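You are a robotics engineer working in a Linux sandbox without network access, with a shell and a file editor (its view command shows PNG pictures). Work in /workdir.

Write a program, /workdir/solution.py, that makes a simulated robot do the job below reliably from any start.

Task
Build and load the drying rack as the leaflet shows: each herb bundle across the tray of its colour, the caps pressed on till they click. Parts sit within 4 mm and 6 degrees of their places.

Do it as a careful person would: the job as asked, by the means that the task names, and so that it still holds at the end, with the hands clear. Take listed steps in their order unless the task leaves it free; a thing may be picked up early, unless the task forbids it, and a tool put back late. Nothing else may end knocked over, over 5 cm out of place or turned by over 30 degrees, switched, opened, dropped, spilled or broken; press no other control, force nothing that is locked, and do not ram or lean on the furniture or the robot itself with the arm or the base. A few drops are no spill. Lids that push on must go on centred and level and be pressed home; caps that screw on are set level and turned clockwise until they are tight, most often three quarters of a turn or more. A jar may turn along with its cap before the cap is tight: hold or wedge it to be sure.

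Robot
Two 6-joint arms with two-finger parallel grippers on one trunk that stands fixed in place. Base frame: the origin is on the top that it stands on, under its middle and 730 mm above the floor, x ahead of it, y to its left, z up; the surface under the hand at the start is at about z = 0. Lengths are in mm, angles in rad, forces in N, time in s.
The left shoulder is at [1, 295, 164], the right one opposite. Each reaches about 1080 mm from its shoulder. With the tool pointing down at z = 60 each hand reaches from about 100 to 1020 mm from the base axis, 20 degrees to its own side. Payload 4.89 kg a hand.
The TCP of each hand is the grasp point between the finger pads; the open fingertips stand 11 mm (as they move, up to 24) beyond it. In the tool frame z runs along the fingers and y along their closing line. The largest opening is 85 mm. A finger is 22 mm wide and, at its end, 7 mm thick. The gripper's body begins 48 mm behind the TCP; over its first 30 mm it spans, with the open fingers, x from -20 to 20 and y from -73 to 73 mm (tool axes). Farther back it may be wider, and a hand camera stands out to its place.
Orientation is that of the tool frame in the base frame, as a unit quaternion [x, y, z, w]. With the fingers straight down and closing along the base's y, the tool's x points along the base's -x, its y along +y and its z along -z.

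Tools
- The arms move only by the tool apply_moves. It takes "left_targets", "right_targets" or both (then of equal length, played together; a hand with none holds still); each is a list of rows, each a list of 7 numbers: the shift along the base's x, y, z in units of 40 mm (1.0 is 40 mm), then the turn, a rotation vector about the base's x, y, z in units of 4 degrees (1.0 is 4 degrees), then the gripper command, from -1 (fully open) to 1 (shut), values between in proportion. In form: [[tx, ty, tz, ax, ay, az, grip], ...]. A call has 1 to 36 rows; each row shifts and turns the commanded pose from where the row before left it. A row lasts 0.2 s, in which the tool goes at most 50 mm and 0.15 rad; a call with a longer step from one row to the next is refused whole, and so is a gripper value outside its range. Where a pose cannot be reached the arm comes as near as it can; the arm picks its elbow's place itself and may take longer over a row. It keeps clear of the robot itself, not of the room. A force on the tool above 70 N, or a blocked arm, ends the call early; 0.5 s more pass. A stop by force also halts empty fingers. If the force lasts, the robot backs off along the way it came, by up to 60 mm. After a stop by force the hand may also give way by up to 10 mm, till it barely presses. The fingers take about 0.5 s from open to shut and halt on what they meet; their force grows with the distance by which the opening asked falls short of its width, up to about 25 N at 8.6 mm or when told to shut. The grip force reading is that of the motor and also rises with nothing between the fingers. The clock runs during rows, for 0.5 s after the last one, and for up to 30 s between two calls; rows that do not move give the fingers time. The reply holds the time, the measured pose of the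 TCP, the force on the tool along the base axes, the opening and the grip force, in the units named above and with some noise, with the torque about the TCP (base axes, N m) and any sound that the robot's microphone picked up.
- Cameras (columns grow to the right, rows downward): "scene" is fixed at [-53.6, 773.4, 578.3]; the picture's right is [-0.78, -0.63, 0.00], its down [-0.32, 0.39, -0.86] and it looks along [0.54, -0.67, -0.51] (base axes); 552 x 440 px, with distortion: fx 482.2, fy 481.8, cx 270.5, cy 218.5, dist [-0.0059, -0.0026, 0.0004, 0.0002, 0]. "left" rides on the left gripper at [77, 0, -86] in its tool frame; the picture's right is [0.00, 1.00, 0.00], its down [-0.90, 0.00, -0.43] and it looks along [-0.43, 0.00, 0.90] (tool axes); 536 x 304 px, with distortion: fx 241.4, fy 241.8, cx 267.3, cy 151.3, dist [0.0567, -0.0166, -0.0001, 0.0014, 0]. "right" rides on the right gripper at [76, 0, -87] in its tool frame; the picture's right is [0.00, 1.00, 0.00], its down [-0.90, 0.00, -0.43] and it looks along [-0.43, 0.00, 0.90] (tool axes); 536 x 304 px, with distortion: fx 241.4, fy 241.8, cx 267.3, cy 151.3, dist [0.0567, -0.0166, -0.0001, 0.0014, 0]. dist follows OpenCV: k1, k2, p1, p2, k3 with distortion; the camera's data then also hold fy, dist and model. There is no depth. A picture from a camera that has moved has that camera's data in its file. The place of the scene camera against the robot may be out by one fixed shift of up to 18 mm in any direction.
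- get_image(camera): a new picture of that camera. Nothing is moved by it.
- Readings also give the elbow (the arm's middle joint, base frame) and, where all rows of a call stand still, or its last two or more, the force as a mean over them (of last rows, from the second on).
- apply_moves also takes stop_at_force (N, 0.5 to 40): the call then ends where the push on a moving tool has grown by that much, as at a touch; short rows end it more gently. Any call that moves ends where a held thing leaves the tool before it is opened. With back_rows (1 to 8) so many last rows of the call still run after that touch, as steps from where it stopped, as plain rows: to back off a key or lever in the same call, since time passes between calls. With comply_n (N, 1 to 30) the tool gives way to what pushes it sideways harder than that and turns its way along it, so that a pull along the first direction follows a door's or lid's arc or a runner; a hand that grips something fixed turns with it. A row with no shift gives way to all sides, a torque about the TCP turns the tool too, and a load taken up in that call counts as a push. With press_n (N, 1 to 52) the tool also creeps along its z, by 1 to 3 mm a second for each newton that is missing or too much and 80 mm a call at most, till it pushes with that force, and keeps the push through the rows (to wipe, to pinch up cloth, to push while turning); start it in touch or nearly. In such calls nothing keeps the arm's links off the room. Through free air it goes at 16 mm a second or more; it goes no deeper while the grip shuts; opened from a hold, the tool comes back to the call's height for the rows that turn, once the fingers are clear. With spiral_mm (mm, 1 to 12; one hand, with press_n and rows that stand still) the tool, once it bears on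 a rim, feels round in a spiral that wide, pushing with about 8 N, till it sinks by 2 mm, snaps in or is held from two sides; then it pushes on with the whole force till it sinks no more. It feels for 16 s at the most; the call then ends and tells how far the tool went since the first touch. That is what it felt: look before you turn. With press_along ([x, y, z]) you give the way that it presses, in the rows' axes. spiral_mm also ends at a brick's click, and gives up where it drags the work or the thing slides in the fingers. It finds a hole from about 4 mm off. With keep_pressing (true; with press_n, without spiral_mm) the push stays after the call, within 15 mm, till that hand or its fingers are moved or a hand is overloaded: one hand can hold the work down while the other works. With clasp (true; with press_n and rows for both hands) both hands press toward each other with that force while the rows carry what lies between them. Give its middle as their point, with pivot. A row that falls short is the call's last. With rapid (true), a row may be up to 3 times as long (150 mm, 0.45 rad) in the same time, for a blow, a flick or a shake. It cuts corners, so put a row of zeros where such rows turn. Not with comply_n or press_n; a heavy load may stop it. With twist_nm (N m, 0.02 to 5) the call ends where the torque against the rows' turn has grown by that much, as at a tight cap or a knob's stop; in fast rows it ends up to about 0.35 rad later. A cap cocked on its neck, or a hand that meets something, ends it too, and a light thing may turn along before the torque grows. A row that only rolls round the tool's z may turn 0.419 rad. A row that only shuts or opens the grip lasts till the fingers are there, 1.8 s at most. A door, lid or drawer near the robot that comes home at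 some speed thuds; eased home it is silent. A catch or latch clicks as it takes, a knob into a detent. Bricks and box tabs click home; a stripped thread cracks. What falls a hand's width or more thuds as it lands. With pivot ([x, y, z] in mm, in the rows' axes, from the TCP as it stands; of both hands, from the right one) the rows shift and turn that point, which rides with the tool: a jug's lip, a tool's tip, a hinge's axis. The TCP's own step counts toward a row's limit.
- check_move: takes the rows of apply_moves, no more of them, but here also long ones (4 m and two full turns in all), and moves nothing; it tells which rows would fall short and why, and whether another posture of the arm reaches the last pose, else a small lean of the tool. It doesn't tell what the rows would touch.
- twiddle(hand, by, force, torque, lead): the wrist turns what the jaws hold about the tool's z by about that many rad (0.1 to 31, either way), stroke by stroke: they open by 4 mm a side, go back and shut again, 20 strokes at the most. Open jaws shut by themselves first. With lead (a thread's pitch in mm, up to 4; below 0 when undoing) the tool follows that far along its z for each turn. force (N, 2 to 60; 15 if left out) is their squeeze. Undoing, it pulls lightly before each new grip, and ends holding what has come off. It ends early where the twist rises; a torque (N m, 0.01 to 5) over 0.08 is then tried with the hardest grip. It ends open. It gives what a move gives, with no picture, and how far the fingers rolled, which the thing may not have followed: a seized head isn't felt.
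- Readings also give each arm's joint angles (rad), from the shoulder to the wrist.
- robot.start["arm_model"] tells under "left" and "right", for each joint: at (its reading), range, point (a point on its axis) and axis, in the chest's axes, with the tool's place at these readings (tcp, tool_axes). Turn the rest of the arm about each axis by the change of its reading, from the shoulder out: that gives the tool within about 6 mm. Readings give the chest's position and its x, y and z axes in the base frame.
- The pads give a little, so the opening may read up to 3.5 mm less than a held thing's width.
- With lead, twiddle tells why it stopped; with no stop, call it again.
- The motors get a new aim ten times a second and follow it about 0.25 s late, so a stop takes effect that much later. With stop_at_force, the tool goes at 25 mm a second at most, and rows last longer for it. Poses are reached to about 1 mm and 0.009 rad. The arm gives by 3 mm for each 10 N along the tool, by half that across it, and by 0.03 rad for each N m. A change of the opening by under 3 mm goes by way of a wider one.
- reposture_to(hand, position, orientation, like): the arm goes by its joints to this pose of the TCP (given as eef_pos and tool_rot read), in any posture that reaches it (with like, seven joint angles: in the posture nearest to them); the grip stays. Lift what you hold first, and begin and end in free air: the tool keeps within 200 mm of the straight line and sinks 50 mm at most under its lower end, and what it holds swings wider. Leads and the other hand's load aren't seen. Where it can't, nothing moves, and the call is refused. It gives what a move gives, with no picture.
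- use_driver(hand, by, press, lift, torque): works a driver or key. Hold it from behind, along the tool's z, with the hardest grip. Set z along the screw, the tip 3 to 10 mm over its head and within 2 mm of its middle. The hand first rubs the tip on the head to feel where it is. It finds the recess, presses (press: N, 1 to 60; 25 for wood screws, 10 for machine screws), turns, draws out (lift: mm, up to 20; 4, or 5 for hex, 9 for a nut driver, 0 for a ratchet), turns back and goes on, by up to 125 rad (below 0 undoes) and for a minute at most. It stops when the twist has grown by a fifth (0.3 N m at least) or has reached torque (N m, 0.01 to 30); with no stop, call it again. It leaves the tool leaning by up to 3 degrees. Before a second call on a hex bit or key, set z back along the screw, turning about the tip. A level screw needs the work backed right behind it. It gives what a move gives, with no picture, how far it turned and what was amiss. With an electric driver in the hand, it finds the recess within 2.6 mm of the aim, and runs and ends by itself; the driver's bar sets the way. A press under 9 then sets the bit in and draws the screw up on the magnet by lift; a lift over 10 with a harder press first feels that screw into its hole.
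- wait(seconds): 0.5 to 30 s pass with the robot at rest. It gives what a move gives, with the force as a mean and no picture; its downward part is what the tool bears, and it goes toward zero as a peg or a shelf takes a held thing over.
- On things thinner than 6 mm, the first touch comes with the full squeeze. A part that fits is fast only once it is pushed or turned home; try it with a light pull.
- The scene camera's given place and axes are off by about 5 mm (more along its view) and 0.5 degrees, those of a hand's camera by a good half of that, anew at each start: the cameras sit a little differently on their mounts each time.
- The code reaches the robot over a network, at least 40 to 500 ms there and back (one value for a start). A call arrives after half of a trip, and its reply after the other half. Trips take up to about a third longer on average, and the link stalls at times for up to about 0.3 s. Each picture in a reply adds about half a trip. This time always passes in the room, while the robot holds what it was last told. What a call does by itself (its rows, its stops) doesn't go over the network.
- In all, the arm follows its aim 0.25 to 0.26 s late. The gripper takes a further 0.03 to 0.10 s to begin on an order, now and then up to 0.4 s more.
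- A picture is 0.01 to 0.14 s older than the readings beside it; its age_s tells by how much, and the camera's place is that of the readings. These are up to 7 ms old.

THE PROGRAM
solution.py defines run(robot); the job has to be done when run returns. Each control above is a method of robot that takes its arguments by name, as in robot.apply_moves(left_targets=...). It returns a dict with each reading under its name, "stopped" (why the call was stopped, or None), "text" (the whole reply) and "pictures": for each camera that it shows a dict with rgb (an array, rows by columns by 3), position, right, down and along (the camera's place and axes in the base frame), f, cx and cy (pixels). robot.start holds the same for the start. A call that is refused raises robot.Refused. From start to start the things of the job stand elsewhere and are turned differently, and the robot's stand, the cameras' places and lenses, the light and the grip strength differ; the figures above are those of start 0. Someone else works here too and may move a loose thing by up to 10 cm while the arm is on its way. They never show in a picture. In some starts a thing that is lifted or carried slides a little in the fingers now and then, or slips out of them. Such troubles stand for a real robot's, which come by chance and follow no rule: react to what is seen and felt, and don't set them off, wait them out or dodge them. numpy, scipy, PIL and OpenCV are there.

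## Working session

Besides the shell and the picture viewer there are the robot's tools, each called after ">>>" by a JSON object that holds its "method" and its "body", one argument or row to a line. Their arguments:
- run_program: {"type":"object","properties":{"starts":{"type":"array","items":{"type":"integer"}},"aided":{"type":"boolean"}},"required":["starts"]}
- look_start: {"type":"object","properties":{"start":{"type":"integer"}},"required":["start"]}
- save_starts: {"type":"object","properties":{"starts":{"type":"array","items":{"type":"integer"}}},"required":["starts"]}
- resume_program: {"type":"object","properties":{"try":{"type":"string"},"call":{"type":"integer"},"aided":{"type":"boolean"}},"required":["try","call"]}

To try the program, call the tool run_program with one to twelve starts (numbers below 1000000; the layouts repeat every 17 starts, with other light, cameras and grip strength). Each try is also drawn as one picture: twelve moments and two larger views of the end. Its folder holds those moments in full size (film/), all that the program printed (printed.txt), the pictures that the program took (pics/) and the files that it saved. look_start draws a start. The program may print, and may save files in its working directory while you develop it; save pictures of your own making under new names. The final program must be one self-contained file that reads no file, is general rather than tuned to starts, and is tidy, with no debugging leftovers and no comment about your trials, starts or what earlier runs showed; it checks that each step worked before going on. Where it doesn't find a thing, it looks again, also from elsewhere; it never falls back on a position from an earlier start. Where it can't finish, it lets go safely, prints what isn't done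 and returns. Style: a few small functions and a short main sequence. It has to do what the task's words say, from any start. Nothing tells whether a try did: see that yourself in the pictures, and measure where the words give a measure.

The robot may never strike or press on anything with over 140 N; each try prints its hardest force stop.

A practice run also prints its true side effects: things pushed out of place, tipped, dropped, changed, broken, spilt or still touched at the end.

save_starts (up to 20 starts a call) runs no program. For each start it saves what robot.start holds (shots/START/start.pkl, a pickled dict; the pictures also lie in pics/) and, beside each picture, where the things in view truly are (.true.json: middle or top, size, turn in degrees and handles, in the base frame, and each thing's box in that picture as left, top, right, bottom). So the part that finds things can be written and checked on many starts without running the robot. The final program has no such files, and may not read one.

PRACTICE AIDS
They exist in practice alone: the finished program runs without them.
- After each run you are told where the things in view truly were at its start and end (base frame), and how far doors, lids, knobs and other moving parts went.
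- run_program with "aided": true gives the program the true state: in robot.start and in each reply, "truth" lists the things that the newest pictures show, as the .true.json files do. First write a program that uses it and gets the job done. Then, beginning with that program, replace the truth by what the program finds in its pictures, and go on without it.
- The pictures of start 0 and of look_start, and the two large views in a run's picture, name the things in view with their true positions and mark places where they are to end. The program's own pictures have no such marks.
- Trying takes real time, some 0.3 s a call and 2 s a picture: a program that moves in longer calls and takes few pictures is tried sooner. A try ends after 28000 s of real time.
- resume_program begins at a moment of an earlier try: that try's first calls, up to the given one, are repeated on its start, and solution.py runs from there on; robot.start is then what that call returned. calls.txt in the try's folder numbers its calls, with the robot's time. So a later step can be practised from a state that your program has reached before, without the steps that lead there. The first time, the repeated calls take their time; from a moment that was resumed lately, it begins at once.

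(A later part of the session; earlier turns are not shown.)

```bash
cd /workdir/dev; cat p6_scene.py
```

```text
# ---------------------------------------------------------------- the scene

class Scene:
    """The arms, and what is known of the things on the table."""

    def __init__(self, robot):
        self.robot, self.arms, self.mirages = robot, [Arm(robot, "right"), Arm(robot, "left")], []
        self.corner, self.leaflet, self.foot = Thing(CORNER), Thing(LEAFLET), Thing(FOOT)
        self.things = [Thing(CAMERA_POLE, np.eye(4)), self.corner, self.leaflet,
                       *map(Thing, [*TRAYS.values(), *BUNDLES.values()]), self.foot,
                       *map(Thing, [RAIL, RAIL, HOLDER, CAP, CAP, CAP, CAP])]

    def the(self, kind):
        """A part of this kind that is still to be built in."""
        for thing in self.besides():
            if thing.kind is kind and not thing.built:
                return thing
        raise Failed(f"the {kind.name} was not found")

    def besides(self, *things):
        return [thing for thing in self.things if thing.pose is not None and thing not in things]

    def built(self):
        return [thing for thing in self.things if thing.built]

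    def lost(self):
        return [thing for thing in self.things if thing.pose is None]

    def on_table(self):
        """The loose parts that lie about, and do not stand in the holder or sit in the rack."""
        return [thing for thing in self.besides(self.foot, *self.built(), *(arm.load for arm in self.arms))
                if thing.kind.loose and (thing.pose[2, 3] < 40 and len(thing.kind.marks) or not thing.upright)]

    def other(self, arm):
        return self.arms[self.arms.index(arm) - 1]

    def forget(self, thing):
        """Gives up a part's place; a dark spot that passed for a cap is left out of the next searches."""
        self.mirages += [copy(thing)] * (thing.kind is CAP)
        thing.lose(doubts=1)

    def table(self):
        x, y = self.corner.pose[:2, 3]
        return (40, x - 8), (y + 8, y + 1192)

    # Getting about and taking pictures

    def travel(self, arm, goal, pace=45):
        space = Space(arm, arm.opening, self.besides(arm.load), self.other(arm), arm.load, arm.grasp)
        for route in islice(space.routes(arm.aim, goal, 2000), 25):
            outline = route[::-(len(route) // 36 + 1)][::-1]
            if "fall short" not in self.robot.check_move(**arm.rows(outline))["text"]:
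                return arm.move([pose for a, b in zip([arm.aim, *route], route) for pose in line(a, b, pace, pace / 4)])
        raise Failed(f"the {arm.side} arm has no free way")

    def park(self, arm):
        if apart(arm.pose, home(arm.sign))[0] > 15:
            self.travel(arm, home(arm.sign))

    def go(self, arm, goal, pace=45):
        self.park(self.other(arm))
        self.travel(arm, goal, pace)

    def ease_up(self, arm):
        """Raises a hand a little if there is room, and no further than to a touch."""
        space, above = Space(arm, arm.opening, self.besides(arm.load), None, arm.load, arm.grasp), raised(arm.aim, 30)
        if space.room(above) > min(space.room(arm.aim) - 3, 0):
            arm.touch(above, 8)

    def picture(self, arm):
        data = self.robot.get_image(camera=arm.side)["pictures"][arm.side]
        return Picture(data, arm, np.vstack([each.balls() for each in self.arms]))

    def view(self, arm, pose):
        arm.grip(85)
        self.go(arm, pose)
        return self.picture(arm)

    def overview(self, arms, swing=0):
        """Pictures from above of each arm's half of the table."""
        stations = ((500, 400, 0), (380, 430, -80), (420, 200, -80), (280, 120, -150))
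        return [picture for arm in arms for x, y, yaw in stations
                for picture in self.look_at((x, y * arm.sign, 0), (yaw + swing) * arm.sign, 450, (0,), [arm])]

    def look_at(self, point, yaw, distance, slants, arms=None, steps=((0, 0),)):
        """Pictures of a point from about that direction, by the first arm that has room; none if there is no room."""
        for arm in arms or self.arms[::-1 if point[1] > 0 else 1]:
            space = Space(arm, 85, self.besides())
            for slant, more, swing in product(slants, (0, 70), (0, -30, 30)):
                poses = [viewpoint(point, distance + more, yaw + swing, slant, step) for step in steps]
                if all(space.room(pose) > 20 for pose in poses):
                    return [self.view(arm, pose) for pose in poses]
        return []

    def look_round(self, point, distance, slants):
        return [picture for yaw in (0, 90, 180, 270) for picture in self.look_at(point, yaw, distance, slants)]

    # Finding things

    def confirm(self, thing, pictures, expected):
        """Refines a thing's pose, and tells whether its edges and colours show it there."""
        kind, others, edges = thing.kind, self.besides(thing), .3
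        if kind in BUNDLES.values():
            trays = [other for other in others if other.kind in TRAYS.values()]
            others = [other for other in others if other not in trays]
            balance(thing, Evidence(pictures, others))
            if thing.pose[2, 3] < 8:
                in_tray = any(tray.distance([thing.middle * (1, 1, .2)]) < 0 for tray in trays)
                thing.pose = frame(*thing.middle[:2], BUNDLE_SEAT[2, 3] * in_tray, heading(thing.pose))
        else:
            edges = fit(thing, pictures, others, reach=12 if expected else 5)
        if not len(kind.marks):
            return edges > .35
        evidence = Evidence(pictures, others)
        (colours,), (seen,) = evidence.score(kind, thing.pose[None])
        if expected:
            return colours + edges > .55 and not evidence.shows_shift(thing)
        return min(colours, seen - .1) > (1.2 - edges if kind is CAP else .4)

    def find(self, thing, pictures):
        """Checks a thing's place, or searches the table for it if that is unknown; tells whether it was found."""
        known, rejected = thing.pose, []
        if known is not None and self.confirm(thing, pictures, True):
            return True
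        while known is None and len(rejected) < 4 and len(thing.kind.marks) and pictures:
            evidence = Evidence(pictures, self.besides(thing) + self.mirages + rejected)
            thing.pose = evidence.search(thing.kind, *self.table())
            if self.confirm(thing, pictures, False):
                return True
            rejected.append(copy(thing))
        thing.pose = known
        return False

    def strange_points(self, centre, size):
        """Points round a place that stand above the table and belong to no known thing, and the pictures of them."""
        steps = ((0, 0), (50, 0), (0, 60), (-50, 0), (0, -60))
        target = np.minimum(centre, (np.inf, np.inf, max(size / 3, centre[2] - 150)))
        groups = [self.look_at(target, yaw, 300 + size / 2, (25, 10), steps=steps) for yaw in (0, 120, 240)]
        points = np.vstack([np.empty((0, 3))] + [surface_points(pictures) for pictures in groups if pictures])
        points = np.unique((points[norm((points - centre)[:, :2], axis=1) < 170 + size / 2] / 3).round() * 3, axis=0)
        return RANDOM.permutation(points[Solids(self.besides()).distance(points) > 7])[:300], sum(groups, [])

    def find_fallen(self, thing):
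        """Finds a part however it lies near where it was last seen: roughly by its bulk, then by its edges."""
        kind, others = thing.kind, self.besides(thing)
        points, pictures = self.strange_points(thing.last_seen, kind.size)
        if len(points) < 15:
            return False
        turn = 450 / kind.size
        lean = 0 if kind is CAP or kind in BUNDLES.values() else turn
        freedoms = np.array([(3, 3, 0, turn, 0, 0), (3, 3, 3, turn, lean, lean)])
        poses, shares, freedoms = map(np.array, zip(*((pose, share, freedom) for rest in kind.rests for freedom in freedoms
                                                      for pose, share in lay_into(kind, points, rest, freedom))))
        colours = np.minimum(Evidence(pictures, others).score(kind, poses)[0], .2 if kind is CAP else 1)
        merits = shares / shares.max() + colours + .1 * (freedoms[:, 2] == 0)
        thing.pose = poses[merits.argmax()]
        pictures = self.look_round(thing.middle, 150 + kind.size / 2, (40, 25, 10)) or pictures
        if kind not in BUNDLES.values():
            trials = [(Thing(kind, pose), merit, freedom) for pose, merit, freedom in zip(poses, merits, freedoms)
                      if merit > merits.max() - .35]
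            ratings = [fit(trial, pictures, others, freedom) + .5 * merit for trial, merit, freedom in trials]
            thing.pose = trials[np.argmax(ratings)][0].pose
        if kind is CAP:
            thing.pose = max(thing.pose, thing.pose @ frame(z=18, pitch=180), key=lambda pose: hollowness(pose, pictures))
        if self.confirm(thing, pictures, True):
            thing.doubts = 0
        else:
            thing.pose = None
        return thing.pose is not None

    def find_again(self, thing, pictures):
        """Searches for a part that was seen before, in some pictures and from all sides of its last place."""
        if (thing.doubts > 1 or not len(thing.kind.marks)) and self.find_fallen(thing):
            return
        if self.find(thing, pictures) or self.find(thing, self.look_round(thing.last_seen, 330, (25, 10))):
            if thing.doubts < 2:
                thing.doubts = 0
                return
            upright = thing.pose
            thing.lose()
            if not self.find_fallen(thing):
                thing.pose = upright

    def find_lost(self, pictures):
        """Searches for all things whose place is unknown, with more pictures from elsewhere if need be."""
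        for swing in (0, 40, -20, 80):
            if swing and self.lost():
                pictures = self.overview(self.arms, swing)
                self.mirages = self.mirages[:0 if swing == 80 else None]
            for thing in self.lost():
                if thing.last_seen is not None:
                    self.find_again(thing, pictures)
                elif self.find(thing, pictures) and thing.kind is HOLDER:
                    self.things += [Thing(kind, thing.pose @ place) for kind, place in STORED]

    def find_furniture(self, pictures):
        x, y, _ = lattice((650, 850), (-850, -450), 0, 6).T
        self.corner.pose = Evidence(pictures, self.besides()).climb(CORNER, frame(x, y), (4, 2, 1), turn=.1)
        x, y, _ = apply(self.corner.pose, lattice((-330, -150), (250, 950), 0, 8)).T
        guesses, evidence = frame(x, y, 0, RANDOM.uniform(-10, 10, len(x))), Evidence(pictures, self.besides(self.leaflet))
        self.leaflet.pose = evidence.climb(LEAFLET, guesses, (12, 7, 4, 2, 1), turn=.3)

    def find_front(self, pictures):
        """Turns the foot's pose so that the face with the label is its front."""
        def brownness(pose):
            def faces(picture):
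                _, y, z = apply(inv(pose), [picture.pose[:3, 3]])[0]
                return -58 - y > .3 * z

            label = apply(pose, lattice((-28, 28), -58, (14, 18), 4))
            votes, seen = Evidence(pictures, self.besides(self.foot)).at(label, COLOURS.index("brown"), faces)
            return np.where(seen, votes, .6).mean()

        self.foot.pose = min((self.foot.pose @ frame(yaw=yaw) for yaw in (0, 180)), key=brownness)

    def survey(self):
        """Finds everything from above, then looks closely all round the foot, which also tunes the cameras."""
        for arm in self.arms:
            arm.lift(380 - arm.pose[2, 3])
        taken = {arm: self.overview([arm]) for arm in self.arms}
        for arm in self.arms:
            arm.mount = calibrate(taken[arm])
        self.find_furniture(sum(taken.values(), []))
        self.find_lost(sum(taken.values(), []))
        for kind in FOOT, HOLDER:
            self.the(kind)
        for arm in self.arms[::-1]:
            for face in self.foot.pose @ frame(0, 0, 16, (0, 90, 180, 270)) @ frame(-50):
                taken[arm] += self.look_at(face[:3, 3], heading(face), 230, (35, 20, 5), [arm])
            arm.mount = calibrate(taken[arm])
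        fit(self.foot, sum(taken.values(), []), self.besides(self.foot))
        self.find_front(sum(taken.values(), []))

    def survey_again(self):
        """Checks where the rack and the loose parts are, and finds those that are elsewhere now."""
        for thing in self.besides(self.foot, *self.built()):
            if thing.doubts > 1:
                thing.lose()
        pictures = self.overview(self.arms)
        for thing in self.lost():
            if thing.doubts > 1:
                self.find_fallen(thing)
        self.find_rack(pictures)
        for thing in self.on_table():
            _, (seen,) = Evidence(pictures, self.besides(thing)).score(thing.kind, thing.pose[None])
            if thing.upright and seen > .6 and not self.find(thing, pictures):
                thing.lose()
        self.find_lost(pictures)

    def move_rack(self, pose):
        shift = pose @ inv(self.foot.pose)
        for thing in {self.foot, *self.built()}:
            thing.pose = shift @ thing.pose

    def measure_rack(self, pictures, *guesses):
        """Moves all that is built to where pictures show it, near its place or a guess; tells whether they do."""
        parts = [(inv(self.foot.pose) @ thing.pose, thing.kind) for thing in dict.fromkeys([self.foot, *self.built()])
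                 if thing.kind not in BUNDLES.values()]
        shape = Kind("rack", [block.moved(place) for place, kind in parts for block in kind.blocks],
                     lines=[moved_edges(edges, place) for place, kind in parts for edges in kind.lines])
        racks = [Thing(shape, pose) for pose in (self.foot.pose, *guesses)]
        shares = [fit(rack, pictures, self.besides(self.foot, *self.built()), (2, 2, 0, 2, 0, 0)) for rack in racks]
        if max(shares) > .33:
            self.move_rack(racks[np.argmax(shares)].pose)
        return max(shares) > .33

    def find_rack(self, pictures):
        """Follows the rack if it has been shifted as a whole."""
        found = Evidence(pictures, self.besides(self.foot, *self.built())).search(FOOT, *self.table())
        self.measure_rack(pictures, min(found, found @ frame(yaw=180), key=lambda pose: apart(pose, self.foot.pose)[1]))
```

```bash
cd /workdir/dev; cat p2_parts.py
```

```text
# ---------------------------------------------------------------- the parts

# Mean and spread of brightness, redness and blueness against the table top (see Picture.relative_tones).
PALETTE = {
    "table": ((-.05, 0, -.02), (.28, .028, .1)), "shade": ((-.9, .03, -.18), (.45, .045, .16)),
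    "pale": ((.1, 0, .19), (.32, .025, .08)), "white": ((.2, .01, .45), (.4, .03, .11)),
    "brown": ((-.85, .2, 0), (.4, .055, .14)), "hole": ((-2.7, .4, 0), (.6, .35, .35)),
    "black": ((-1.4, .04, .34), (.38, .07, .15)),
    "green": ((-.4, -.95, -.4), (.45, .25, .35)), "yellow": ((0, -.25, -.6), (.45, .13, .4)),
    "red": ((-1.2, 1.1, .55), (.55, .4, .25)), "purple": ((-.9, .58, 1.1), (.5, .22, .28))}
COLOURS = list(PALETTE)
HERBS = {"green": "mint", "yellow": "chamomile", "red": "rose", "purple": "lavender"}
LEDGES = (41, 83, 125, 167)
WINDOWS = list(product((-1, 1), (59.5, 101.5, 143.5)))
DOWN = frame(pitch=180)
FINGERTIP = 23.5


@dataclass(eq=False)
class Kind:
    """A part's shape, standing on its origin, with how it looks and how it is held.

    rough_holds only serve to move it aside; rests are the other ways that it can lie, and pinches the holds for those.
    turns are those about its z that leave it the same.
    """
    name: str
    blocks: list
    marks: list = field(default_factory=list)
    lines: list = field(default_factory=list)
    holds: list = field(default_factory=list)
    rough_holds: list = field(default_factory=list)
    pinches: list = field(default_factory=list)
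    rests: list = ()
    turns: tuple = (0, 180)
    loose: bool = True
    tint: list = ()

    def __post_init__(self):
        corners = np.vstack([block.points for block in self.blocks])
        self.extent = np.c_[corners.min(0), corners.max(0)]
        self.middle, self.size = self.extent.mean(1), np.ptp(corners, axis=0).max()
        self.hull = lattice(*self.extent, step=max(20, self.size / 12))
        self.rests = [raised(turn, -apply(turn, corners)[:, 2].min()) for turn in (np.eye(4), *self.rests)]
        self.edges = np.vstack([block.edges for block in self.blocks] + self.lines)
        self.marks = np.vstack(self.marks or [np.empty((0, 5))])
        self.solids = Solids([Thing(self, np.eye(4))])

    @cache
    def marks_shown(self, eye):
        """Which marks count from a viewpoint: the part may neither hide one nor lie behind one off it."""
        beyond = np.where(self.marks[:, 4:] < 0, 3, .96)
        return ~self.solids.hide(eye, eye + beyond * (self.marks[:, :3] - eye))


@dataclass(eq=False)
class Thing:
    """A thing in the room; its pose is None while that is unknown. With two doubts it may have fallen over."""
    kind: Kind
    pose: np.ndarray = None
    built: bool = False
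    last_seen: np.ndarray = None
    doubts: int = 0

    @property
    def middle(self):
        return apply(self.pose, [self.kind.middle])[0]

    @property
    def upright(self):
        return self.pose[2, 2] > .99

    def holds(self, rough=False):
        return self.kind.holds + self.kind.rough_holds * rough + self.kind.pinches * (not self.upright)

    def distance(self, points):
        return self.kind.solids.distance(apply(inv(self.pose), points))

    def lose(self, doubts=0):
        self.doubts += doubts
        if self.pose is not None:
            self.last_seen, self.pose = self.middle, None


@dataclass(eq=False)
class Hold:
    """The tool's pose on a part, the part's width there and the opening to come with."""
    pose: np.ndarray
    width: float
    opening: float
    cost: float


def marks(colour, weight, *points):
    """Points that show a colour, or that do not show it if the weight is negative."""
    points = np.vstack(points)
    return np.c_[points, np.tile((COLOURS.index(colour), weight / len(points)), (len(points), 1))]


def tint(*colours):
    return sorted({COLOURS.index(colour) for colour in colours})


def fence(xs, ys, z, step):
    points = lattice(xs, ys, z, step)
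    return points[np.isin(points[:, 0], xs) | np.isin(points[:, 1], ys)]


def ring(x, y, zs, step):
    """Points round a rectangle of these half sizes, at several heights."""
    return np.vstack([fence((-x, x), (-y, y), z, step) for z in zs])


def circle(radius, z, step=30):
    return np.array([(radius * np.cos(a), radius * np.sin(a), z) for a in np.radians(range(0, 360, step))])


def holds(tips, width, opening, yaws=(0, 180), tilts=(0,), rolls=(0,), cost=0):
    """Holds with the fingertips no lower than a point, tilting about the closing line and rolling across it."""
    return [Hold(frame(z=11 * abs(np.sin(np.radians(tilt))) + abs(roll) * opening / 100) @ frame(*tips, yaw, -tilt, roll)
                 @ frame(z=FINGERTIP) @ DOWN, width, opening, cost + abs(tilt) / 5 + 2 * abs(roll))
            for yaw, tilt, roll in product(yaws, tilts, rolls)]


def fingertip(opening):
    """How far the fingertips stand beyond the TCP."""
    return 24 - 13 * (opening / 85) ** 2


def pinches(places, width, opening, depth, angles):
    """Holds that close along the y of some poses, come at angles to their z and reach so deep beyond their origins."""
    return [Hold(place @ frame(pitch=angle) @ frame(z=fingertip(width) - depth, yaw=yaw) @ DOWN, width, opening, 40)
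            for place, angle, yaw in product(places, angles, (0, 180))]


def tray_kind(colour):
    body = [Block((-76, 76), (-38, -30), (0, 24)), rod(0, 12, 8, (38, 58), frame(roll=90)),
            Block((-64, 64), (-30, 58), (0, 4)), Block((-64, 64), (52, 58), (0, 16)),
            Block((-64, -58), (-30, 58), (0, 16)), Block((58, 64), (-30, 58), (0, 16))]
    looks = [marks(colour, .55, lattice((-73, 73), -34, 23, 12)), marks(colour, .25, lattice((-4, 4), (-55, -43), 16, 6)),
             marks(colour, -.75, lattice((-56, 56), -25, 22, 16), [(x, -44, 2) for x in (-65, -45, -20, 20, 45, 65)],
                   [(x, -34, z) for x in (-88, -80, 80, 88) for z in (2, 22)], [(x, -50, 12) for x in (-14, 14)]),
             marks("white", .2, fence((-52, 52), (-22, 46), 4, 18)),
             marks("white", -.25, fence((-69, 69), (-34, 63), 14, 20))]
    leans = (0, -15, 15, -30, 30, -42, 42)
    walls = (holds((0, 55, 6), 6, 22, tilts=leans) + holds((61, 6, 6), 6, 22, (90, -90), leans)
             + holds((-61, 6, 6), 6, 22, (90, -90), leans))
    return Kind(colour + " tray", body, looks, holds=holds((0, -50, 1.8), 16, 34, (90,), (12, 18)), rough_holds=walls,
                turns=(0,), tint=tint(colour))


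def bundle_kind(colour):
    looks = [marks(colour, 1, lattice((-44, 44), (-9, 9), 13, 8)),
             marks(colour, -1, ring(53, 19, [9], 9), ring(60, 25, [9], 17))]
    return Kind(HERBS[colour] + " bundle", [Block((-50, 50), (-16, 16), (0, 18))], looks,
                holds=holds((0, 0, 3), 32, 46, tilts=(0, -15, 15, -28, 28)),
                rough_holds=holds((0, 0, 3), 32, 46, tilts=(-45, 45)) + holds((0, 0, 11.5), 32, 40, cost=65)
                + [hold for x in (-32, 32) for hold in holds((x, 0, 3), 32, 44, tilts=(0, -15, 15, -30, 30, -45, 45), cost=12)]
                + holds((0, 0, 0), 32, 44, tilts=(0, -15, 15, -30, 30), rolls=(-12, 12), cost=20),
                tint=tint(colour, "green", colour if colour == "green" else "yellow"))


FOOT = Kind("foot", [Block((-95, 95), (-58, 58), (0, 32))],
            [marks("brown", .6, ring(91, 54, [32], 20), lattice((-45, 45), (-25, 25), 32, 30)),
             marks("hole", .4, *(lattice(x, (-40, 40), 32, 12) for x in (-73, -69, 69, 73))),
             marks("brown", -1, ring(99, 62, (0, 32), 22), ring(109, 72, [16], 30))],
            [mouth(Block((x - 5.4, x + 5.4), (-45.5, 45.5), (6, 32))) for x in (-71, 71)],
            [hold for x in (-85.7, 85.7) for hold in holds((x, 0, 27), 18.5, 21.5, (90, -90))], turns=(0,))
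LADDER = Kind("ladder side",
              [Block((-5, 5), (-45, 45), zs) for zs in ((0, 26), (192, 207))]
              + [Block((-5, 5), ys, (0, 207)) for ys in ((-45, -29), (29, 45))]
              + [Block((-13, 13), (-45, 45), (z - 5, z)) for z in LEDGES]
              + [rod(0, y, radius, zs) for y in (-34, 34) for radius, zs in ((4, (207, 225)), (2.7, (225, 229)))],
              holds=holds((0, 0, 183), 10, 26, (90, -90)),
              pinches=holds((0, 0, 188), 10, 26, (90, -90), (0, -20, 20, -40, 40), cost=20)
              + pinches([frame(0, 37 * side, z, yaw) for side, z in WINDOWS for yaw in (0, 180)], 16, 32, 7, (70, 90, 110))
              + pinches([frame(0, 37 * side, z, 90 * side) for side, z in WINDOWS], 10, 26, 7, (70, 90, 110)),
              rests=[frame(pitch=90), frame(roll=90)])
RAIL = Kind("top rail", [Block((-88, 88), (-10, 10), (0, 12))],
            [marks("brown", .6, ring(85, 6, [11], 12)), marks("brown", -.6, ring(92, 14, [6], 14), ring(99, 20, [6], 25)),
             marks("brown", .4, *(lattice(x, (-5, 5), 11, 10) for x in (-83, -79, 79, 83))),
             marks("brown", -.4, *(lattice(x, (-5, 5), 11, 10) for x in (-104, -98, 98, 104)))],
            [mouth(rod(x, 0, 4.5, (0, 12))) for x in (-71, 0, 71)],
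            holds((0, 0, 2.5), 20, 34, tilts=(0, -15, 15, -30, 30)),
            [hold for x in (-40, 0, 40) for hold in holds((x, 0, 1.5), 20, 30, tilts=(0, -25, 25), rolls=(-10, 0, 10))],
            pinches([frame(x, 0, 6, roll=roll) for x in (-25, 0, 25) for roll in (-90, 90)], 12, 20, -2.5, (0,)),
            [frame(roll=90)])
CAP = Kind("cap", [rod(0, 0, 9, (0, 15)), rod(0, 0, 6.5, (15, 18))],
           [marks("black", 1, circle(4, 17), circle(4, 3)), marks("black", -1, circle(16, 9), circle(22, 9))],
           holds=holds((0, 0, 4), 18, 32, range(0, 360, 15), (0, -12, 12, -25, 25, -40, 40)),
           pinches=pinches(frame(z=13, yaw=range(0, 360, 30)), 18, 32, 2.5, (65, 80))
           + pinches(frame(z=8, yaw=range(0, 360, 30)), 18, 32, 0, (135,)),
           rests=[frame(pitch=90), frame(pitch=180)], turns=tuple(range(0, 360, 30)))
SIGN = Kind("sign", [rod(0, 0, 4, (0, 14)), rod(0, 0, 8, (14, 28)), Block((-33, 33), (-4, 4), (28, 66))],
            holds=holds((0, 0, 44), 8, 24), pinches=pinches(frame(z=54, yaw=(90, -90)), 66, 80, 2, (75, 90)),
            rests=[frame(roll=90)], turns=(0,))
HOLDER = Kind("holder", [Block((-58, 58), (-55, 55), (0, 32)), Block((-20, 20), (55, 118), (0, 32))],
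              [marks("brown", .7, ring(54, 51, (6, 30), 14), lattice((-40, 40), 0, 32, 10)),
               marks("brown", .3, fence((-16, 16), (62, 114), 30, 11)),
               marks("brown", -1, ring(64, 61, (0, 32), 16), fence((-26, 26), (64, 124), 16, 12))],
              turns=(0,), loose=False)
SLOPE = frame(pitch=-60)
LEAFLET = Kind("leaflet", [Block((0, 314), (-210, 210), (-4, 4), SLOPE), Block((3, 193), (-210, 210), (0, 4))]
               + [Block((z / 1.7, 193), (-210, 210), (0, z)) for z in (50, 100, 150, 200)],
               [marks("white", 1, apply(SLOPE, fence((5, 105), (-205, 205), 0, 15))),
                marks("white", -1, lattice(-6, (-210, 210), 0, 20), *(lattice((0, 30), y, 0, 3) for y in (-216, 216)))],
               turns=(0,), loose=False)
CORNER = Kind("corner of the room",
              [Block((0, 100), (-100, 1400), (0, 900)), Block((-900, 0), (-100, 0), (0, 900)),
               Block((-30, 0), (490, 1400), (170, 900)), Block((-900, -530), (0, 50), (200, 270))],
              [marks("pale", 1, lattice(6, (10, 300), 0, 20), lattice((-400, -10), -6, 0, 25)),
               marks("pale", -1, lattice(-6, (10, 300), 0, 20), lattice((-400, -10), 6, 0, 25))], turns=(0,), loose=False)
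CAMERA_POLE = Kind("pole", [Block((-18, 18), (-18, 18), (0, 1200)), Block((-42, 42), (-42, 42), (0, 110)),
                            Block((-120, 70), (-32, 32), (100, 170))], loose=False)
TRAYS = {colour: tray_kind(colour) for colour in HERBS}
BUNDLES = {colour: bundle_kind(colour) for colour in HERBS}

# Where the parts stand in the holder, and where they belong on the foot.
STORED = [(LADDER, frame(0, -32, 6, 90)), (LADDER, frame(0, 32, 6, 90)), (SIGN, frame(0, 98, 21))]
SEATS = {LADDER: [frame(x, 0, 6) for x in (-71, 71)], RAIL: [frame(0, y, 213) for y in (34, -34)],
         CAP: [frame(x, y, 225) for y in (34, -34) for x in (-71, 71)], SIGN: [frame(0, 34, 211)]}
DEPTHS = {LADDER: 26, RAIL: 22, CAP: 10, SIGN: 14}
TOPS = {LADDER: 207, RAIL: 12, CAP: 18, SIGN: 66}
TRAY_SEATS = {colour: frame(0, -17, 5 + ledge) for colour, ledge in zip(HERBS, LEDGES)}
BUNDLE_SEAT, BUNDLE_PLAY = frame(0, 11, 4), 8
PUSHING_HOLDS = holds((0, -51, 2), 16, 34, (90,), (26, 32, 38))
HOLDER.solids = Solids([Thing(kind, place) for kind, place in STORED] + [Thing(HOLDER, np.eye(4))])
```

```bash
cd /workdir/dev; cat p3_vision.py
```

```text
# ---------------------------------------------------------------- seeing

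BALL = unit(np.array([corner for corner in product((-1., 0, 1), repeat=3) if any(corner)]))


class Picture:
    """A picture of a hand camera, with each pixel's share in the colours of the palette."""

    def __init__(self, data, arm, robot_balls):
        self.arm, self.rgb, self.tool, self.roots = arm, data["rgb"], arm.pose, np.sqrt(np.float32(data["rgb"]))
        self.given = rigid(data["position"], Rotation.from_matrix(np.c_[data["right"], data["down"], data["along"]]))
        self.focus = np.array([data["f"], data.get("fy", data["f"])])
        self.centre, self.dist = np.array([data["cx"], data["cy"]]), np.array(data.get("dist", [0] * 5), float)
        self.robot = np.full(self.rgb.shape[:2], -np.inf, np.float32)
        for ball in robot_balls[norm(robot_balls[:, :3] - self.given[:3, 3], axis=1) > 45]:
            self.paint(self.robot, ball[:3] + BALL * (1.1 * ball[3] + 5 * (arm.width > 80)), np.inf)
        self.robot[:, [0, -1]] = self.robot[[0, -1]] = np.inf
        tones = np.clip(self.relative_tones(), np.float32((-3.5, -1.4, -1.1)), np.float32((.5, 1.6, 1.4)))
        likeness = np.dstack([np.exp(-.5 * (((tones - mean) / spread) ** 2).sum(2)) / np.prod(spread) ** .5
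                              for mean, spread in np.float32(list(PALETTE.values()))])
        self.shares = likeness / (likeness.sum(2, keepdims=True) + 1e-4)
        for colour, included in (("brown", "hole"), ("pale", "white")):
            self.shares[..., COLOURS.index(colour)] += self.shares[..., COLOURS.index(included)]
        # Black is glossy and takes on the hue of the light: all that is dark and near grey counts.
        bright, red, blue = cv2.split(tones)
        margins = (-.3 - bright) / .1, (.32 - abs(red - .04)) / .04, (blue - .13) / .04
        self.shares[..., COLOURS.index("black")] = expit(np.min(margins, 0))

    @property
    def pose(self):
        return self.given @ self.arm.mount

    def relative_tones(self):
        """Brightness, redness and blueness against the table nearby, whose light varies across the picture."""
        red, green, blue = cv2.split(np.log(self.rgb.astype(np.float32) + 4))
        tones = np.dstack([green, red - green + .5 * (blue - green), blue - green])
        small, free = cv2.blur(tones, (4, 4))[2::4, 2::4], self.robot[2::4, 2::4] < 0
        wood = free & (small[..., 2] < -.33)
        self.arm.wood_reds.extend(small[wood & (small[..., 0] > 4.2)][::50, 1])
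        wood &= abs(small[..., 1] - np.median(self.arm.wood_reds)) < .1
        table = usual = np.median(small[wood] if wood.any() else small[free], 0)
        for blur in (40, 20, 12, 9, 8, 8):
            weight = np.dstack([np.exp(-.5 * (((small - table) / np.float32((.22, .05, .11))) ** 2).sum(2)) * free] * 3)
            table = ((cv2.GaussianBlur(weight * small, (0, 0), blur) + .02 * table)
                     / (cv2.GaussianBlur(weight, (0, 0), blur) + .02))
            table = usual + np.clip(table - usual, np.float32((-.7, -.05, -.35)), np.float32((.4, .05, .12)))
        tones -= cv2.resize(table, tones.shape[1::-1])
        tones[..., 1] -= .5 * np.minimum(tones[..., 2] + .5, 0)
        return tones

    def project(self, points):
        """Pixels of points; those behind the camera land far outside the picture."""
        x, y, z = np.moveaxis((points - self.pose[:3, 3]) @ self.pose[:3, :3], -1, 0)
        x, y = x / np.maximum(z, 1), y / np.maximum(z, 1)
        k1, k2, p1, p2, k3 = self.dist
        r = np.minimum(x * x + y * y, 2)
        scale = 1 + r * (k1 + r * (k2 + r * k3)) + 2 * np.clip(p1 * y + p2 * x, -.01, .01)
        return np.stack([x * scale + p2 * r, y * scale + p1 * r], -1) * self.focus + self.centre

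    def rays(self, pixels):
        """Directions of pixels in the camera's own frame."""
        plain = np.float64((pixels - self.centre) / self.focus)
        flat = cv2.undistortPoints(plain[:, None], np.eye(3), self.dist)[:, 0]
        return unit(np.c_[flat, np.ones(len(flat))])

    def index(self, pixels):
        height, width = self.robot.shape
        return np.clip(pixels[..., 1] + .5, 0, height - 1).astype(int), np.clip(pixels[..., 0] + .5, 0, width - 1).astype(int)

    def change_across(self, grid, tint):
        """How fast the colour changes along bunches of lines; given a tint, only where that begins or ends."""
        def change(image):
            profiles = np.mean([cv2.remap(image, lines, None, cv2.INTER_CUBIC) for lines in grid], 0)
            return norm(np.atleast_3d(profiles[:, 6:] - profiles[:, :-6]), axis=2)

        if not tint:
            return change(self.roots)
        mask = cv2.morphologyEx(self.shares[..., tint].sum(2), cv2.MORPH_CLOSE, np.ones((5, 5)))
        return change(self.roots) * change(cv2.GaussianBlur(mask, (0, 0), 1.5)) * 3

    def paint(self, canvas, points, value):
        ahead = points[(points - self.pose[:3, 3]) @ self.pose[:3, 2] > 8]
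        if len(ahead) > 2:
            cv2.fillConvexPoly(canvas, cv2.convexHull(self.project(ahead).round().astype(np.int32)), float(value))

    def cover(self, things):
        """For each pixel, the top of the highest known thing that it shows."""
        canvas = np.full_like(self.robot, -np.inf)
        shapes = [apply(thing.pose, block.points) for thing in things if thing.kind is not CORNER for block in thing.kind.blocks]
        for points in sorted(shapes, key=lambda points: points[:, 2].max()):
            self.paint(canvas, points, points[:, 2].max())
        return np.maximum(canvas, self.robot)


def calibrate(pictures):
    """How a camera really sits on its mount, from spots that several of its pictures share."""
    sift, matcher = cv2.SIFT_create(contrastThreshold=.012), cv2.BFMatcher()
    spots = []
    for picture in pictures:
        keys, codes = sift.detectAndCompute(cv2.cvtColor(picture.rgb, cv2.COLOR_RGB2GRAY), np.uint8(picture.robot < 0))
        pixels = np.array([key.pt for key in keys]) - .25
        spots.append((picture.given, picture.rays(pixels), codes, picture.shares[picture.index(pixels)][:, 0] > .5))
    pairs = [(a[0], b[0], a[1][best.queryIdx], b[1][best.trainIdx], a[3][best.queryIdx])
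             for a, b in combinations(spots, 2) if apart(a[0], b[0])[0] > 50
             for best, second in matcher.knnMatch(a[2], b[2], 2) if best.distance < .75 * second.distance]
    pose_a, pose_b, ray_a, ray_b, on_table = map(np.array, zip(*pairs))

    def misses(values):
        """By how many pixels the two rays of each pair miss each other, and the table."""
        a, b = pose_a @ frame(*values), pose_b @ frame(*values)
        u, v = np.einsum("nij,nj->ni", a[:, :3, :3], ray_a), np.einsum("nij,nj->ni", b[:, :3, :3], ray_b)
        base, normal = (b - a)[:, :3, 3], np.cross(u, v)
        sine = norm(normal, axis=1)
        reach = (np.cross(base, v) * normal).sum(1) / sine ** 2
        scale = pictures[0].focus[0] / np.clip(reach, 100, 600)
        return np.r_[(normal * base).sum(1) / sine * scale, (a[:, 2, 3] + reach * u[:, 2]) * sine * scale]

    values = np.zeros(6)
    for limit, scale in ((9, 1.5), (2.5, .5), (1.2, .3)):
        close = (abs(misses(values)) < limit).reshape(2, -1)
        used = np.r_[close[0], close.all(0) & on_table]
        values = least_squares(lambda v: np.r_[misses(v)[used], v / (12, 12, 12, 1, 1, 1)], values,
                               loss="cauchy", f_scale=scale).x
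    return frame(*values)


class Evidence:
    """What some pictures show of the colours at points that other things do not hide."""

    def __init__(self, pictures, others):
        self.views = [(picture, picture.cover(others)) for picture in pictures]
        self.others = others

    def at(self, points, colours, shown=lambda picture: True):
        votes = seen = 0
        for picture, cover in self.views:
            rows, columns = picture.index(picture.project(points))
            free = (cover[rows, columns] < points[..., 2] - 1) & shown(picture)
            votes, seen = votes + free * picture.shares[rows, columns, colours], seen + free
        return votes / np.maximum(seen, 1), seen > 0

    def score(self, kind, poses):
        """1 for a full match and 0 for none; and the share of the part that is in view."""
        def shown(picture):
            eyes = apply(inv(poses), [picture.pose[:3, 3]])[:, 0]
            cells, which = np.unique((eyes / 50).round() * 50, axis=0, return_inverse=True)
            return np.array([kind.marks_shown(tuple(eye)) for eye in cells])[which]

        if not len(kind.marks):
            return np.ones((2, len(poses)))
        votes, seen = self.at(apply(poses, kind.marks[:, :3]), kind.marks[:, 3].astype(int), shown)
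        on, off = np.maximum(kind.marks[:, 4], 0), np.maximum(-kind.marks[:, 4], 0)
        return votes @ on / np.maximum(seen @ on, .7) - (votes @ off + .02) / (seen @ off + .04), seen @ on

    def shows_shift(self, thing):
        """Whether a part's colours fit clearly better some way beside its supposed place."""
        x, y, _ = lattice((-96, 96), (-96, 96), 0, 6).T
        scores, near = self.score(thing.kind, thing.pose @ frame(x, y))[0], np.hypot(x, y) < 13
        return thing.kind is not CAP and scores[~near].max() > scores[near].max() + .15

    def climb(self, kind, poses, spreads, turn=.7):
        """The best matches near some poses, best first."""
        for spread in spreads:
            best = poses[np.argsort(-self.score(kind, poses)[0])[:25]]
            x, y, yaw = RANDOM.normal(0, spread, (3, 500))
            poses = np.vstack([best, best[RANDOM.integers(len(best), size=500)] @ frame(x, y, 0, turn * yaw)])
        return poses[np.argsort(-self.score(kind, poses)[0])[0]]

    def search(self, kind, xs, ys):
        """The best match for a part on the table within a region."""
        own = kind.marks[(kind.marks[:, 3] == kind.marks[0, 3]) & (kind.marks[:, 4] > 0)]
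        points = lattice(xs, ys, own[:, 2].mean(), 4)
        seeds = points[self.at(points, int(own[0, 3]))[0] > .5]
        for other in self.others:
            seeds = seeds[other.distance(seeds) > 5]
        if not len(seeds):
            return frame(*points[0, :2])
        x, y, _ = RANDOM.choice(seeds, 6000).T
        u, v = RANDOM.choice(own, 6000).T[:2]
        poses = frame(x, y, 0, RANDOM.uniform(-180, 180, 6000)) @ frame(-u, -v)
        turn = min(.7, 70 / np.ptp(kind.marks[:, :2]))
        best = self.climb(kind, poses, (12, 7, 4, 2), turn)
        return self.climb(kind, best @ frame(yaw=(0, 90, 180, 270)), (2, 1), turn)


def balance(bundle, evidence):
    """Centres a bundle, whose outline is ragged, on the patch of its colours: along it by the two ends."""
    x, y = np.meshgrid(np.arange(-57., 58), np.arange(-24., 25))
    for _ in range(6):
        points = apply(bundle.pose, np.dstack([x, y, 0 * x + 14]))
        votes, seen = zip(*(evidence.at(points, colour) for colour in bundle.kind.tint))
        share = np.where(seen[0], sum(votes), (abs(x) < 50) & (abs(y) < 16))
        mask = np.pad(np.uint8(cv2.GaussianBlur(share, (0, 0), 1.2) > .5), 9)
        mask = cv2.morphologyEx(mask, cv2.MORPH_CLOSE, np.ones((7, 9)))[9:-9, 9:-9]
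        patch = cv2.moments(cv2.morphologyEx(mask, cv2.MORPH_OPEN, np.ones((7, 7))))
        filled = np.minimum(share[12:-12].mean(0) / .3, 1)
        if patch["m00"]:
            turn = np.degrees(np.arctan2(2 * patch["mu11"], patch["mu20"] - patch["mu02"])) / 2
            bundle.pose = bundle.pose @ frame((filled[-14:] - filled[:14]).sum() / 2, patch["m01"] / patch["m00"] - 24, 0, turn)


def edge_points(thing, picture, solids):
    """Short pieces of a thing's outline that a picture should show: middles and directions."""
    start, end, one, other = thing.kind.edges.swapaxes(0, 1)
    eye = apply(inv(thing.pose), [picture.pose[:3, 3]]) - start
    outline = (eye * one).sum(1) * (eye * other).sum(1) < 0
    counts = np.ceil(norm(end - start, axis=1) / 12).astype(int) * outline
    steps = np.repeat((end - start) / np.maximum(counts, 1)[:, None], counts, 0)
    middles = np.repeat(start, counts, 0) + steps * (np.hstack([np.arange(n) for n in counts]) + .5)[:, None]
    shown = ~solids.hide(picture.pose[:3, 3], apply(thing.pose, middles))
    return middles[shown], steps[shown]


class Outline:
    """How sharply the colour changes across each piece of a thing's outline, within some pixels of it."""

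    def __init__(self, thing, pictures, solids, reach):
        self.offsets, self.pieces, changes, lengths = np.arange(-reach - .25, reach + .3, .25), [], [], []
        across = np.arange(-reach - 1, reach + 1.1, .25)[:, None]
        for picture in pictures:
            middles, steps = edge_points(thing, picture, solids)
            along = picture.project(apply(thing.pose, middles + steps * np.linspace(-.4, .4, 7)[:, None, None]))
            normals = unit((along[-1] - along[0]) @ [[0, 1], [-1, 0]] + 1e-9)
            grid = np.float32(along[:, :, None] + normals[:, None] * across)
            free = (picture.robot[picture.index(grid)] < 0).all(0)
            free = free[:, 6:] & free[:, :-6]
            used = free.mean(1) > (.5 if reach > 4 else .99)
            if used.any():
                changes.append(picture.change_across(grid[:, used], thing.kind.tint) * free[used])
                lengths.append(norm(steps[used], axis=1))
                self.pieces.append((picture, middles[used], normals[used], along[3, used]))
        change = np.vstack(changes or [self.offsets[None][:0]])
        self.peaks = change * ((change > np.roll(change, 1, 1)) & (change >= np.roll(change, -1, 1)))
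        self.peaks[:, [0, -1]] = 0
        self.weights = np.sqrt(np.hstack([[], *lengths]) / 12)

    def shifts(self, pose):
        """By how many pixels each piece would be shifted at another pose."""
        return np.hstack([[], *(((picture.project(apply(pose, middles)) - pixels) * normals).sum(1)
                                for picture, middles, normals, pixels in self.pieces)])

    def support(self, shifts):
        """For each row of shifts, the share of the outline that would then lie on an edge."""
        nearness = np.exp(-.5 * np.subtract.outer(self.offsets, self.offsets) ** 2)
        strength = np.minimum(np.tanh(self.peaks / 3) @ nearness, 1)
        columns = np.clip((shifts - self.offsets[0]) * 4 + .5, 0, len(self.offsets) - 1).astype(int)
        return strength[np.arange(len(strength)), columns] @ self.weights / max(self.weights.sum(), 8)

    def nearest(self):
        """The shift of the likeliest edge at each piece, and how far it can be trusted."""
        strength = self.peaks * np.exp(-(self.offsets / self.offsets[-2]) ** 2)
        return self.offsets[strength.argmax(1)], np.minimum(strength.max(1) / 2, 1) * self.weights


def fit(thing, pictures, others, freedom=(4, 4, 0, 4, 0, 0), pivot=None, reach=12):
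    """Moves a thing's outline onto its edges in the pictures; returns the share of edges that agree.

    freedom: how far it may plausibly shift and turn, in the order of frame(), about a pivot or else its middle.
    """
    start, values = thing.pose, np.zeros(6)
    pivot = frame(*thing.middle) if pivot is None else pivot

    def posed(values):
        return pivot @ frame(*values * freedom) @ inv(pivot) @ start

    for reach in (reach, 3, 2, 1.5):
        outline, base = Outline(thing, pictures, Solids([thing, *others]), reach), values
        slopes = np.array([outline.shifts(posed(base + step)) / .01 for step in np.eye(6) * .01])
        if reach > 4:
            tries = RANDOM.normal(size=(3000, 6)) * RANDOM.uniform(0, 2.5, (3000, 1))
            for spread in (.5, .25, .12, .06):
                tries = tries[np.argsort(.015 * np.log1p((tries ** 2).sum(1)) - outline.support(tries @ slopes))[:60]]
                values, tries = tries[0], np.vstack([tries, np.repeat(tries, 12, 0) + RANDOM.normal(0, spread, (720, 6))])
        else:
            places, weights = outline.nearest()
            for _ in range(4):
                miss = (values - base) @ slopes - places
                weighted = slopes * weights ** 2 / (1 + (3 * miss / reach) ** 2)
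                values = values - np.linalg.solve(weighted @ slopes.T + .5 * np.eye(6), weighted @ miss + .5 * values)
        thing.pose = posed(values)
    return outline.support(outline.shifts(thing.pose))


def surface_points(pictures):
    """Points on what the first picture shows, at the distances where pictures taken beside it agree with it best."""
    def blurred(image, size):
        return cv2.GaussianBlur(image, (0, 0), size)

    def power(image):
        return blurred(cv2.transform(image * image, np.ones((1, 3))), 1.6)

    first, (height, width) = pictures[0], pictures[0].robot.shape
    cells = np.dstack(np.meshgrid(np.arange(3.5, width, 8), np.arange(3.5, height, 8)))
    rays = first.rays(cells.reshape(-1, 2)).reshape(*cells.shape[:2], 3)
    details = [(blurred(each.roots, .6) - blurred(each.roots, 2)) * (each.robot[..., None] < 0) for each in pictures]
    best, reach = np.zeros((2, height, width), np.float32)
    for distance in 1 / np.linspace(1 / 720, 1 / 150, 200):
        places = [np.float32(each.project(apply(first.pose, rays * distance))) for each in pictures]
        views = [cv2.remap(detail, cv2.resize(pixels, (width, height)), None, cv2.INTER_LINEAR)
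                 for detail, pixels in zip(details, places)]
        match = power(sum(views)) / len(views) / (sum(map(power, views)) + .03)
        reach[match > best] = distance
        best = np.maximum(best, match)
    points = apply(first.pose, cv2.resize(rays, (width, height)) * reach[..., None])
    return points[cv2.erode(np.uint8((best > .7) & (points[..., 2] > 5)), np.ones((3, 3))) > 0]


def lay_into(kind, points, rest, freedom):
    """Poses near a rest that put a part's surface on many of some points, each with the share of those."""
    middle = apply(rest, [kind.middle])[0]

    def posed(values):
        return frame(*values.T) @ frame(*-middle) @ rest

    def score(values, slack):
        misses = kind.solids.distance(np.vstack(apply(inv(posed(values)), points)))
        return np.exp(-(misses / slack) ** 2).reshape(len(values), -1).mean(1)

    values = RANDOM.normal(size=(1500, 6)) * (0, 0, 0, 180, 25, 25) * (freedom > 0)
    values[:, :3] = RANDOM.choice(points, 1500) - apply(posed(values), RANDOM.choice(kind.hull, (1500, 1)))[:, 0]
    if not freedom[2]:
        values[:, 2] = middle[2]
    values = values[np.argsort(-score(values, kind.size / 15 + 3))[:12]]
    for spread in np.geomspace(kind.size / 12, .7, 14):
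        tries = np.vstack([[values], values + RANDOM.normal(0, spread / 3, (24, 12, 6)) * freedom])
        tries[..., 4:] = np.clip(tries[..., 4:], -50, 50)
        scores = score(np.vstack(tries), spread + 2.5).reshape(25, 12)
        values = tries[scores.argmax(0), np.arange(12)]
    return zip(posed(values), scores.max(0))


def hollowness(pose, pictures):
    """How much darker than its rim the middle of a cap's underside looks, if the cap has that pose."""
    def brightness(picture, radius):
        return picture.roots[picture.index(picture.project(apply(pose, circle(radius, 0))))].mean()

    facing = [picture for picture in pictures if unit(apply(inv(pose), [picture.pose[:3, 3]]))[0, 2] < -.35]
    return np.mean([1 - brightness(picture, 2) / brightness(picture, 6.5) for picture in facing] or .25)
```

```bash
cd /workdir/dev; cat p1_geom.py; cat t_lights.py lights_report.py views.py
```

```text
"""Builds and loads the herb drying rack with two arms, guided by the hand cameras.

Lengths are in mm, angles in degrees unless noted; a pose is a 4 x 4 matrix.
"""
import re
from contextlib import suppress
from copy import copy
from dataclasses import dataclass, field
from functools import cache
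from itertools import chain, combinations, islice, product

import cv2
import numpy as np
from numpy.linalg import inv, norm
from scipy.optimize import least_squares
from scipy.spatial.distance import cdist
from scipy.spatial.transform import Rotation
from scipy.special import expit

RANDOM = np.random.default_rng(0)


class Failed(Exception):
    """A step did not work out."""


# ---------------------------------------------------------------- geometry

def frame(x=0, y=0, z=0, yaw=0, pitch=0, roll=0):
    """One pose, or a stack of poses if arrays are given."""
    values = np.stack(np.broadcast_arrays(x, y, z, yaw, pitch, roll), -1)
    return rigid(values[..., :3], Rotation.from_euler("ZYX", values[..., 3:], degrees=True))


def rigid(position, rotation):
    pose = np.zeros(np.shape(position)[:-1] + (4, 4))
    pose[..., :3, :3], pose[..., :3, 3], pose[..., 3, 3] = rotation.as_matrix(), position, 1
    return pose


def apply(pose, points):
    return np.asarray(points) @ np.swapaxes(pose[..., :3, :3], -1, -2) + pose[..., None, :3, 3]


def raised(pose, height):
    return frame(z=height) @ pose


def heading(pose):
    return np.degrees(np.arctan2(pose[1, 0], pose[0, 0]))


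def difference(start, end):
    """The shift and the rotation vector that lead from one pose to another."""
    turn = Rotation.from_matrix(end[:3, :3] @ start[:3, :3].T)
    return end[:3, 3] - start[:3, 3], turn.as_rotvec(degrees=True)


def apart(start, end):
    return tuple(norm(part) for part in difference(start, end))


def unit(vector):
    return vector / norm(vector, axis=-1, keepdims=True)


def lattice(xs, ys, zs, step):
    """Points that fill a box; each extent is a pair or a single value."""
    axes = [np.linspace(np.min(a), np.max(a), int(np.ceil(np.ptp(a) / step)) + 1) for a in (xs, ys, zs)]
    return np.stack(np.meshgrid(*axes), -1).reshape(-1, 3)


class Block:
    """A box, or a rod along z, with its edges and the normals of the two faces at each edge."""

    def __init__(self, xs, ys, zs, pose=np.eye(4), rod=False):
        extent = np.array([xs, ys, zs], float)
        self.pose, half = pose @ frame(*extent.mean(1)), np.ptp(extent, axis=1) / 2
        self.half = half * ((.7, .7, 1) if rod else 1)
        self.points = apply(self.pose, lattice(*np.c_[-half, half], step=60))
        angles = np.radians(np.arange(0, 360, 22.5) if rod else np.arange(45, 360, 90))
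        ring = np.c_[np.cos(angles), np.sin(angles), 0 * angles] * half * (1 if rod else np.sqrt(2))
        after, up = np.roll(ring, -1, 0), 0 * ring + (0, 0, 1)
        out, top = unit(ring + after), up * half
        ends = np.hstack([(ring + top, after + top), (ring - top, after - top), (after - top, after + top)])
        faces = np.hstack([(out, up), (out, -up), (out, np.roll(out, -1, 0))])
        self.edges = np.vstack([apply(self.pose, ends), faces @ self.pose[:3, :3].T]).swapaxes(0, 1)

    def moved(self, pose):
        block = copy(self)
        block.pose, block.points, block.edges = pose @ self.pose, apply(pose, self.points), moved_edges(self.edges, pose)
        return block


def moved_edges(edges, pose):
    return edges @ pose[:3, :3].T + np.outer((1, 1, 0, 0), pose[:3, 3])


def rod(x, y, radius, zs, pose=np.eye(4)):
    return Block((x - radius, x + radius), (y - radius, y + radius), zs, pose, rod=True)


def mouth(hole):
    """The rim of a hole, as edges that count from every side."""
    rim = hole.edges[:len(hole.edges) // 3].copy()
    rim[:, 2] = -rim[:, 3]
    return rim


class Solids:
    """The blocks of several things, for distances and lines of sight."""

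    def __init__(self, things):
        blocks = [(thing.pose @ block.pose, block.half) for thing in things for block in thing.kind.blocks]
        self.inverse = np.float32(inv([pose for pose, _ in blocks])[:, :3]).reshape(-1, 4)
        self.half = np.float32([half for _, half in blocks])[..., None]

    def local(self, points):
        """Points in the frame of each block: blocks by axes by points."""
        return (self.inverse[:, :3] @ np.float32(points).T + self.inverse[:, 3:]).reshape(len(self.half), 3, -1)

    def distance(self, points):
        out = abs(self.local(points)) - self.half
        return (norm(np.maximum(out, 0), axis=1) + np.minimum(out.max(1), 0)).min(0)

    def hide(self, eye, points):
        start = self.local([eye])
        way = self.local(points) - start + 1e-9
        near, far = (.3 - self.half - start) / way, (self.half - .3 - start) / way
        enter, leave = np.minimum(near, far).max(1), np.maximum(near, far).min(1)
        return ((enter < leave) & (enter > 0) & (enter < 1)).any(0)


"""detection over the recorded lights: t_lights.py out.pkl starts..."""
exec(open('/workdir/dev/views.py').read())
for f in ('p5_move','p6_scene'): exec(open(f'/workdir/dev/{f}.py').read())
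_fit=fit; AG=[0]
def fit(*a,**k): AG[0]=_fit(*a,**k); return AG[0]
R=runs(); rows=[]
_confirm=Scene.confirm
def confirm(s,t,P,e):
    AG[0]=0; ok=_confirm(s,t,P,e); (c,),(seen,)=Evidence(P,s.besides(t)).score(t.kind,t.pose[None])
    if t.kind is CAP: d=norm(layout_caps(k)-t.pose[:2,3],axis=1).min(); er=np.array([d,0,0])
    else: er=err(t,T)
    rows.append((k,t.kind.name,ok,c,seen,AG[0],norm(er[:2]),abs(er[2]),t.pose)); return ok
Scene.confirm=confirm
for k in [int(a) for a in sys.argv[2:]]:
    P=overview_of(R[k]); T=truth(k)
    class Rb: start=pickle.load(open(f'/workdir/shots/0/start.pkl','rb'))
    sc=Scene(Rb); sc.find_furniture(P); sc.things.append(Thing(CAP))
    for t in (sc.corner,sc.leaflet): er=err(t,T)*(t is sc.corner); rows.append((k,t.kind.name,True,1,1,1,norm(er[:2]),abs(er[2]),t.pose))
    for t in sc.lost():
        if sc.find(t,P) and t.kind is HOLDER: sc.things+=[Thing(kk,t.pose@pl) for kk,pl in STORED]
    pickle.dump(rows,open(sys.argv[1],'wb'))
import pickle,numpy as np
np.set_printoptions(precision=2,suppress=True,linewidth=200)
R=pickle.load(open('/tmp/l1.pkl','rb'))+pickle.load(open('/tmp/l2.pkl','rb'))
K=sorted({r[0] for r in R})
for n in dict.fromkeys(r[1] for r in R):
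    A=np.array([r[2:8] for r in R if r[1]==n],float); ks=np.array([r[0] for r in R if r[1]==n]); good=(A[:,4]<(25 if n in('leaflet','corner of the room') else 8))&(A[:,5]<8)
    print(f"{n:18s} found {int((good&(A[:,0]>0)).sum())}/{len(K)*{'cap':4,'top rail':2}.get(n,1)} col {np.percentile(A[good,1],[0,5,50])} seen {A[good,2].min():.2f} edges {np.percentile(A[good,3],[0,5,50])} err {A[good,4].max():.1f} {A[good,5].max():.1f} worst {ks[good][np.argsort(A[good,1])[:3]]}")
    for a,k in zip(A[good&(A[:,0]==0)],ks[good&(A[:,0]==0)]): print('     rejected true',k,a[1:])
    for a,k in zip(A[~good&(A[:,0]>0)],ks[~good&(A[:,0]>0)]): print('     ACCEPTED FALSE',k,a[1:])
    F=A[~good&(A[:,0]==0)]
    if len(F): print('     false: best by colour',F[np.argsort(-F[:,1])[:5],1:4].tolist().__repr__()[:0],*F[np.argsort(-F[:,1])[:5],1:4],' by edges',*F[np.argsort(-F[:,3])[:4],1:4])
"""the first overview pictures of recorded runs"""
import json,os,re
exec(open('/workdir/dev/dumps.py').read())
CAMT=frame(77,0,-86,pitch=-25.5)
def pic(f,arms,other=None):
    d=json.load(open(f[:-4]+'.json')); d['rgb']=cv2.imread(f)[...,::-1].copy(); side='left' if 'left' in f else 'right'; sg=1 if side=='left' else -1
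    g=rigid(d['position'],Rotation.from_matrix(np.c_[d['right'],d['down'],d['along']]))
    arm=arms[side]; arm.pose=g@inv(CAMT)@frame(yaw=0)
    # camera axes: right=+y, down=-x
    arm.pose=g@inv(rigid((77,0,-86),Rotation.from_matrix(np.c_[(0,1,0),(-.9,0,-.43),(-.43,0,.9)])))
    balls=np.vstack([posture(sg,arm.pose,85)[1],posture(-sg,frame(400,-sg*440,380)@DOWN,85)[1]])
    return Picture(d,arm,balls)
def overview_of(run,n=8):
    fs=[f for f in sorted(glob.glob(run+'/pics/*.png'),key=lambda f:int(os.path.basename(f).split('_')[0])) if 'scene' not in f and not os.path.basename(f).startswith('000')][:n]
    arms={s:types.SimpleNamespace(mount=np.eye(4),side=s,sign=g,width=85,wood_reds=[0]) for s,g in(('left',1),('right',-1))}
    P=[pic(f,arms) for f in fs]
    cache=f'/tmp/mount_{os.path.basename(run)}.pkl'
    if os.path.exists(cache): M=pickle.load(open(cache,'rb'))
    else: M={s:calibrate([p for p in P[:8] if p.arm.side==s]) for s in arms}; pickle.dump(M,open(cache,'wb'))
    for s in arms: arms[s].mount=M[s]
    return P
def runs():
    out={}
    for r in sorted(glob.glob('/workdir/runs/*_start*')):
        if int(os.path.basename(r)[:3])>=14 and os.path.exists(r+'/log.txt') and 'find green tray 8' in open(r+'/log.txt').read(3000): out[int(r.split('start')[1])]=r
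    return out
def layout_caps(k):
    return pickle.load(open('/workdir/dev/caps.pkl','rb'))[k%17]
```

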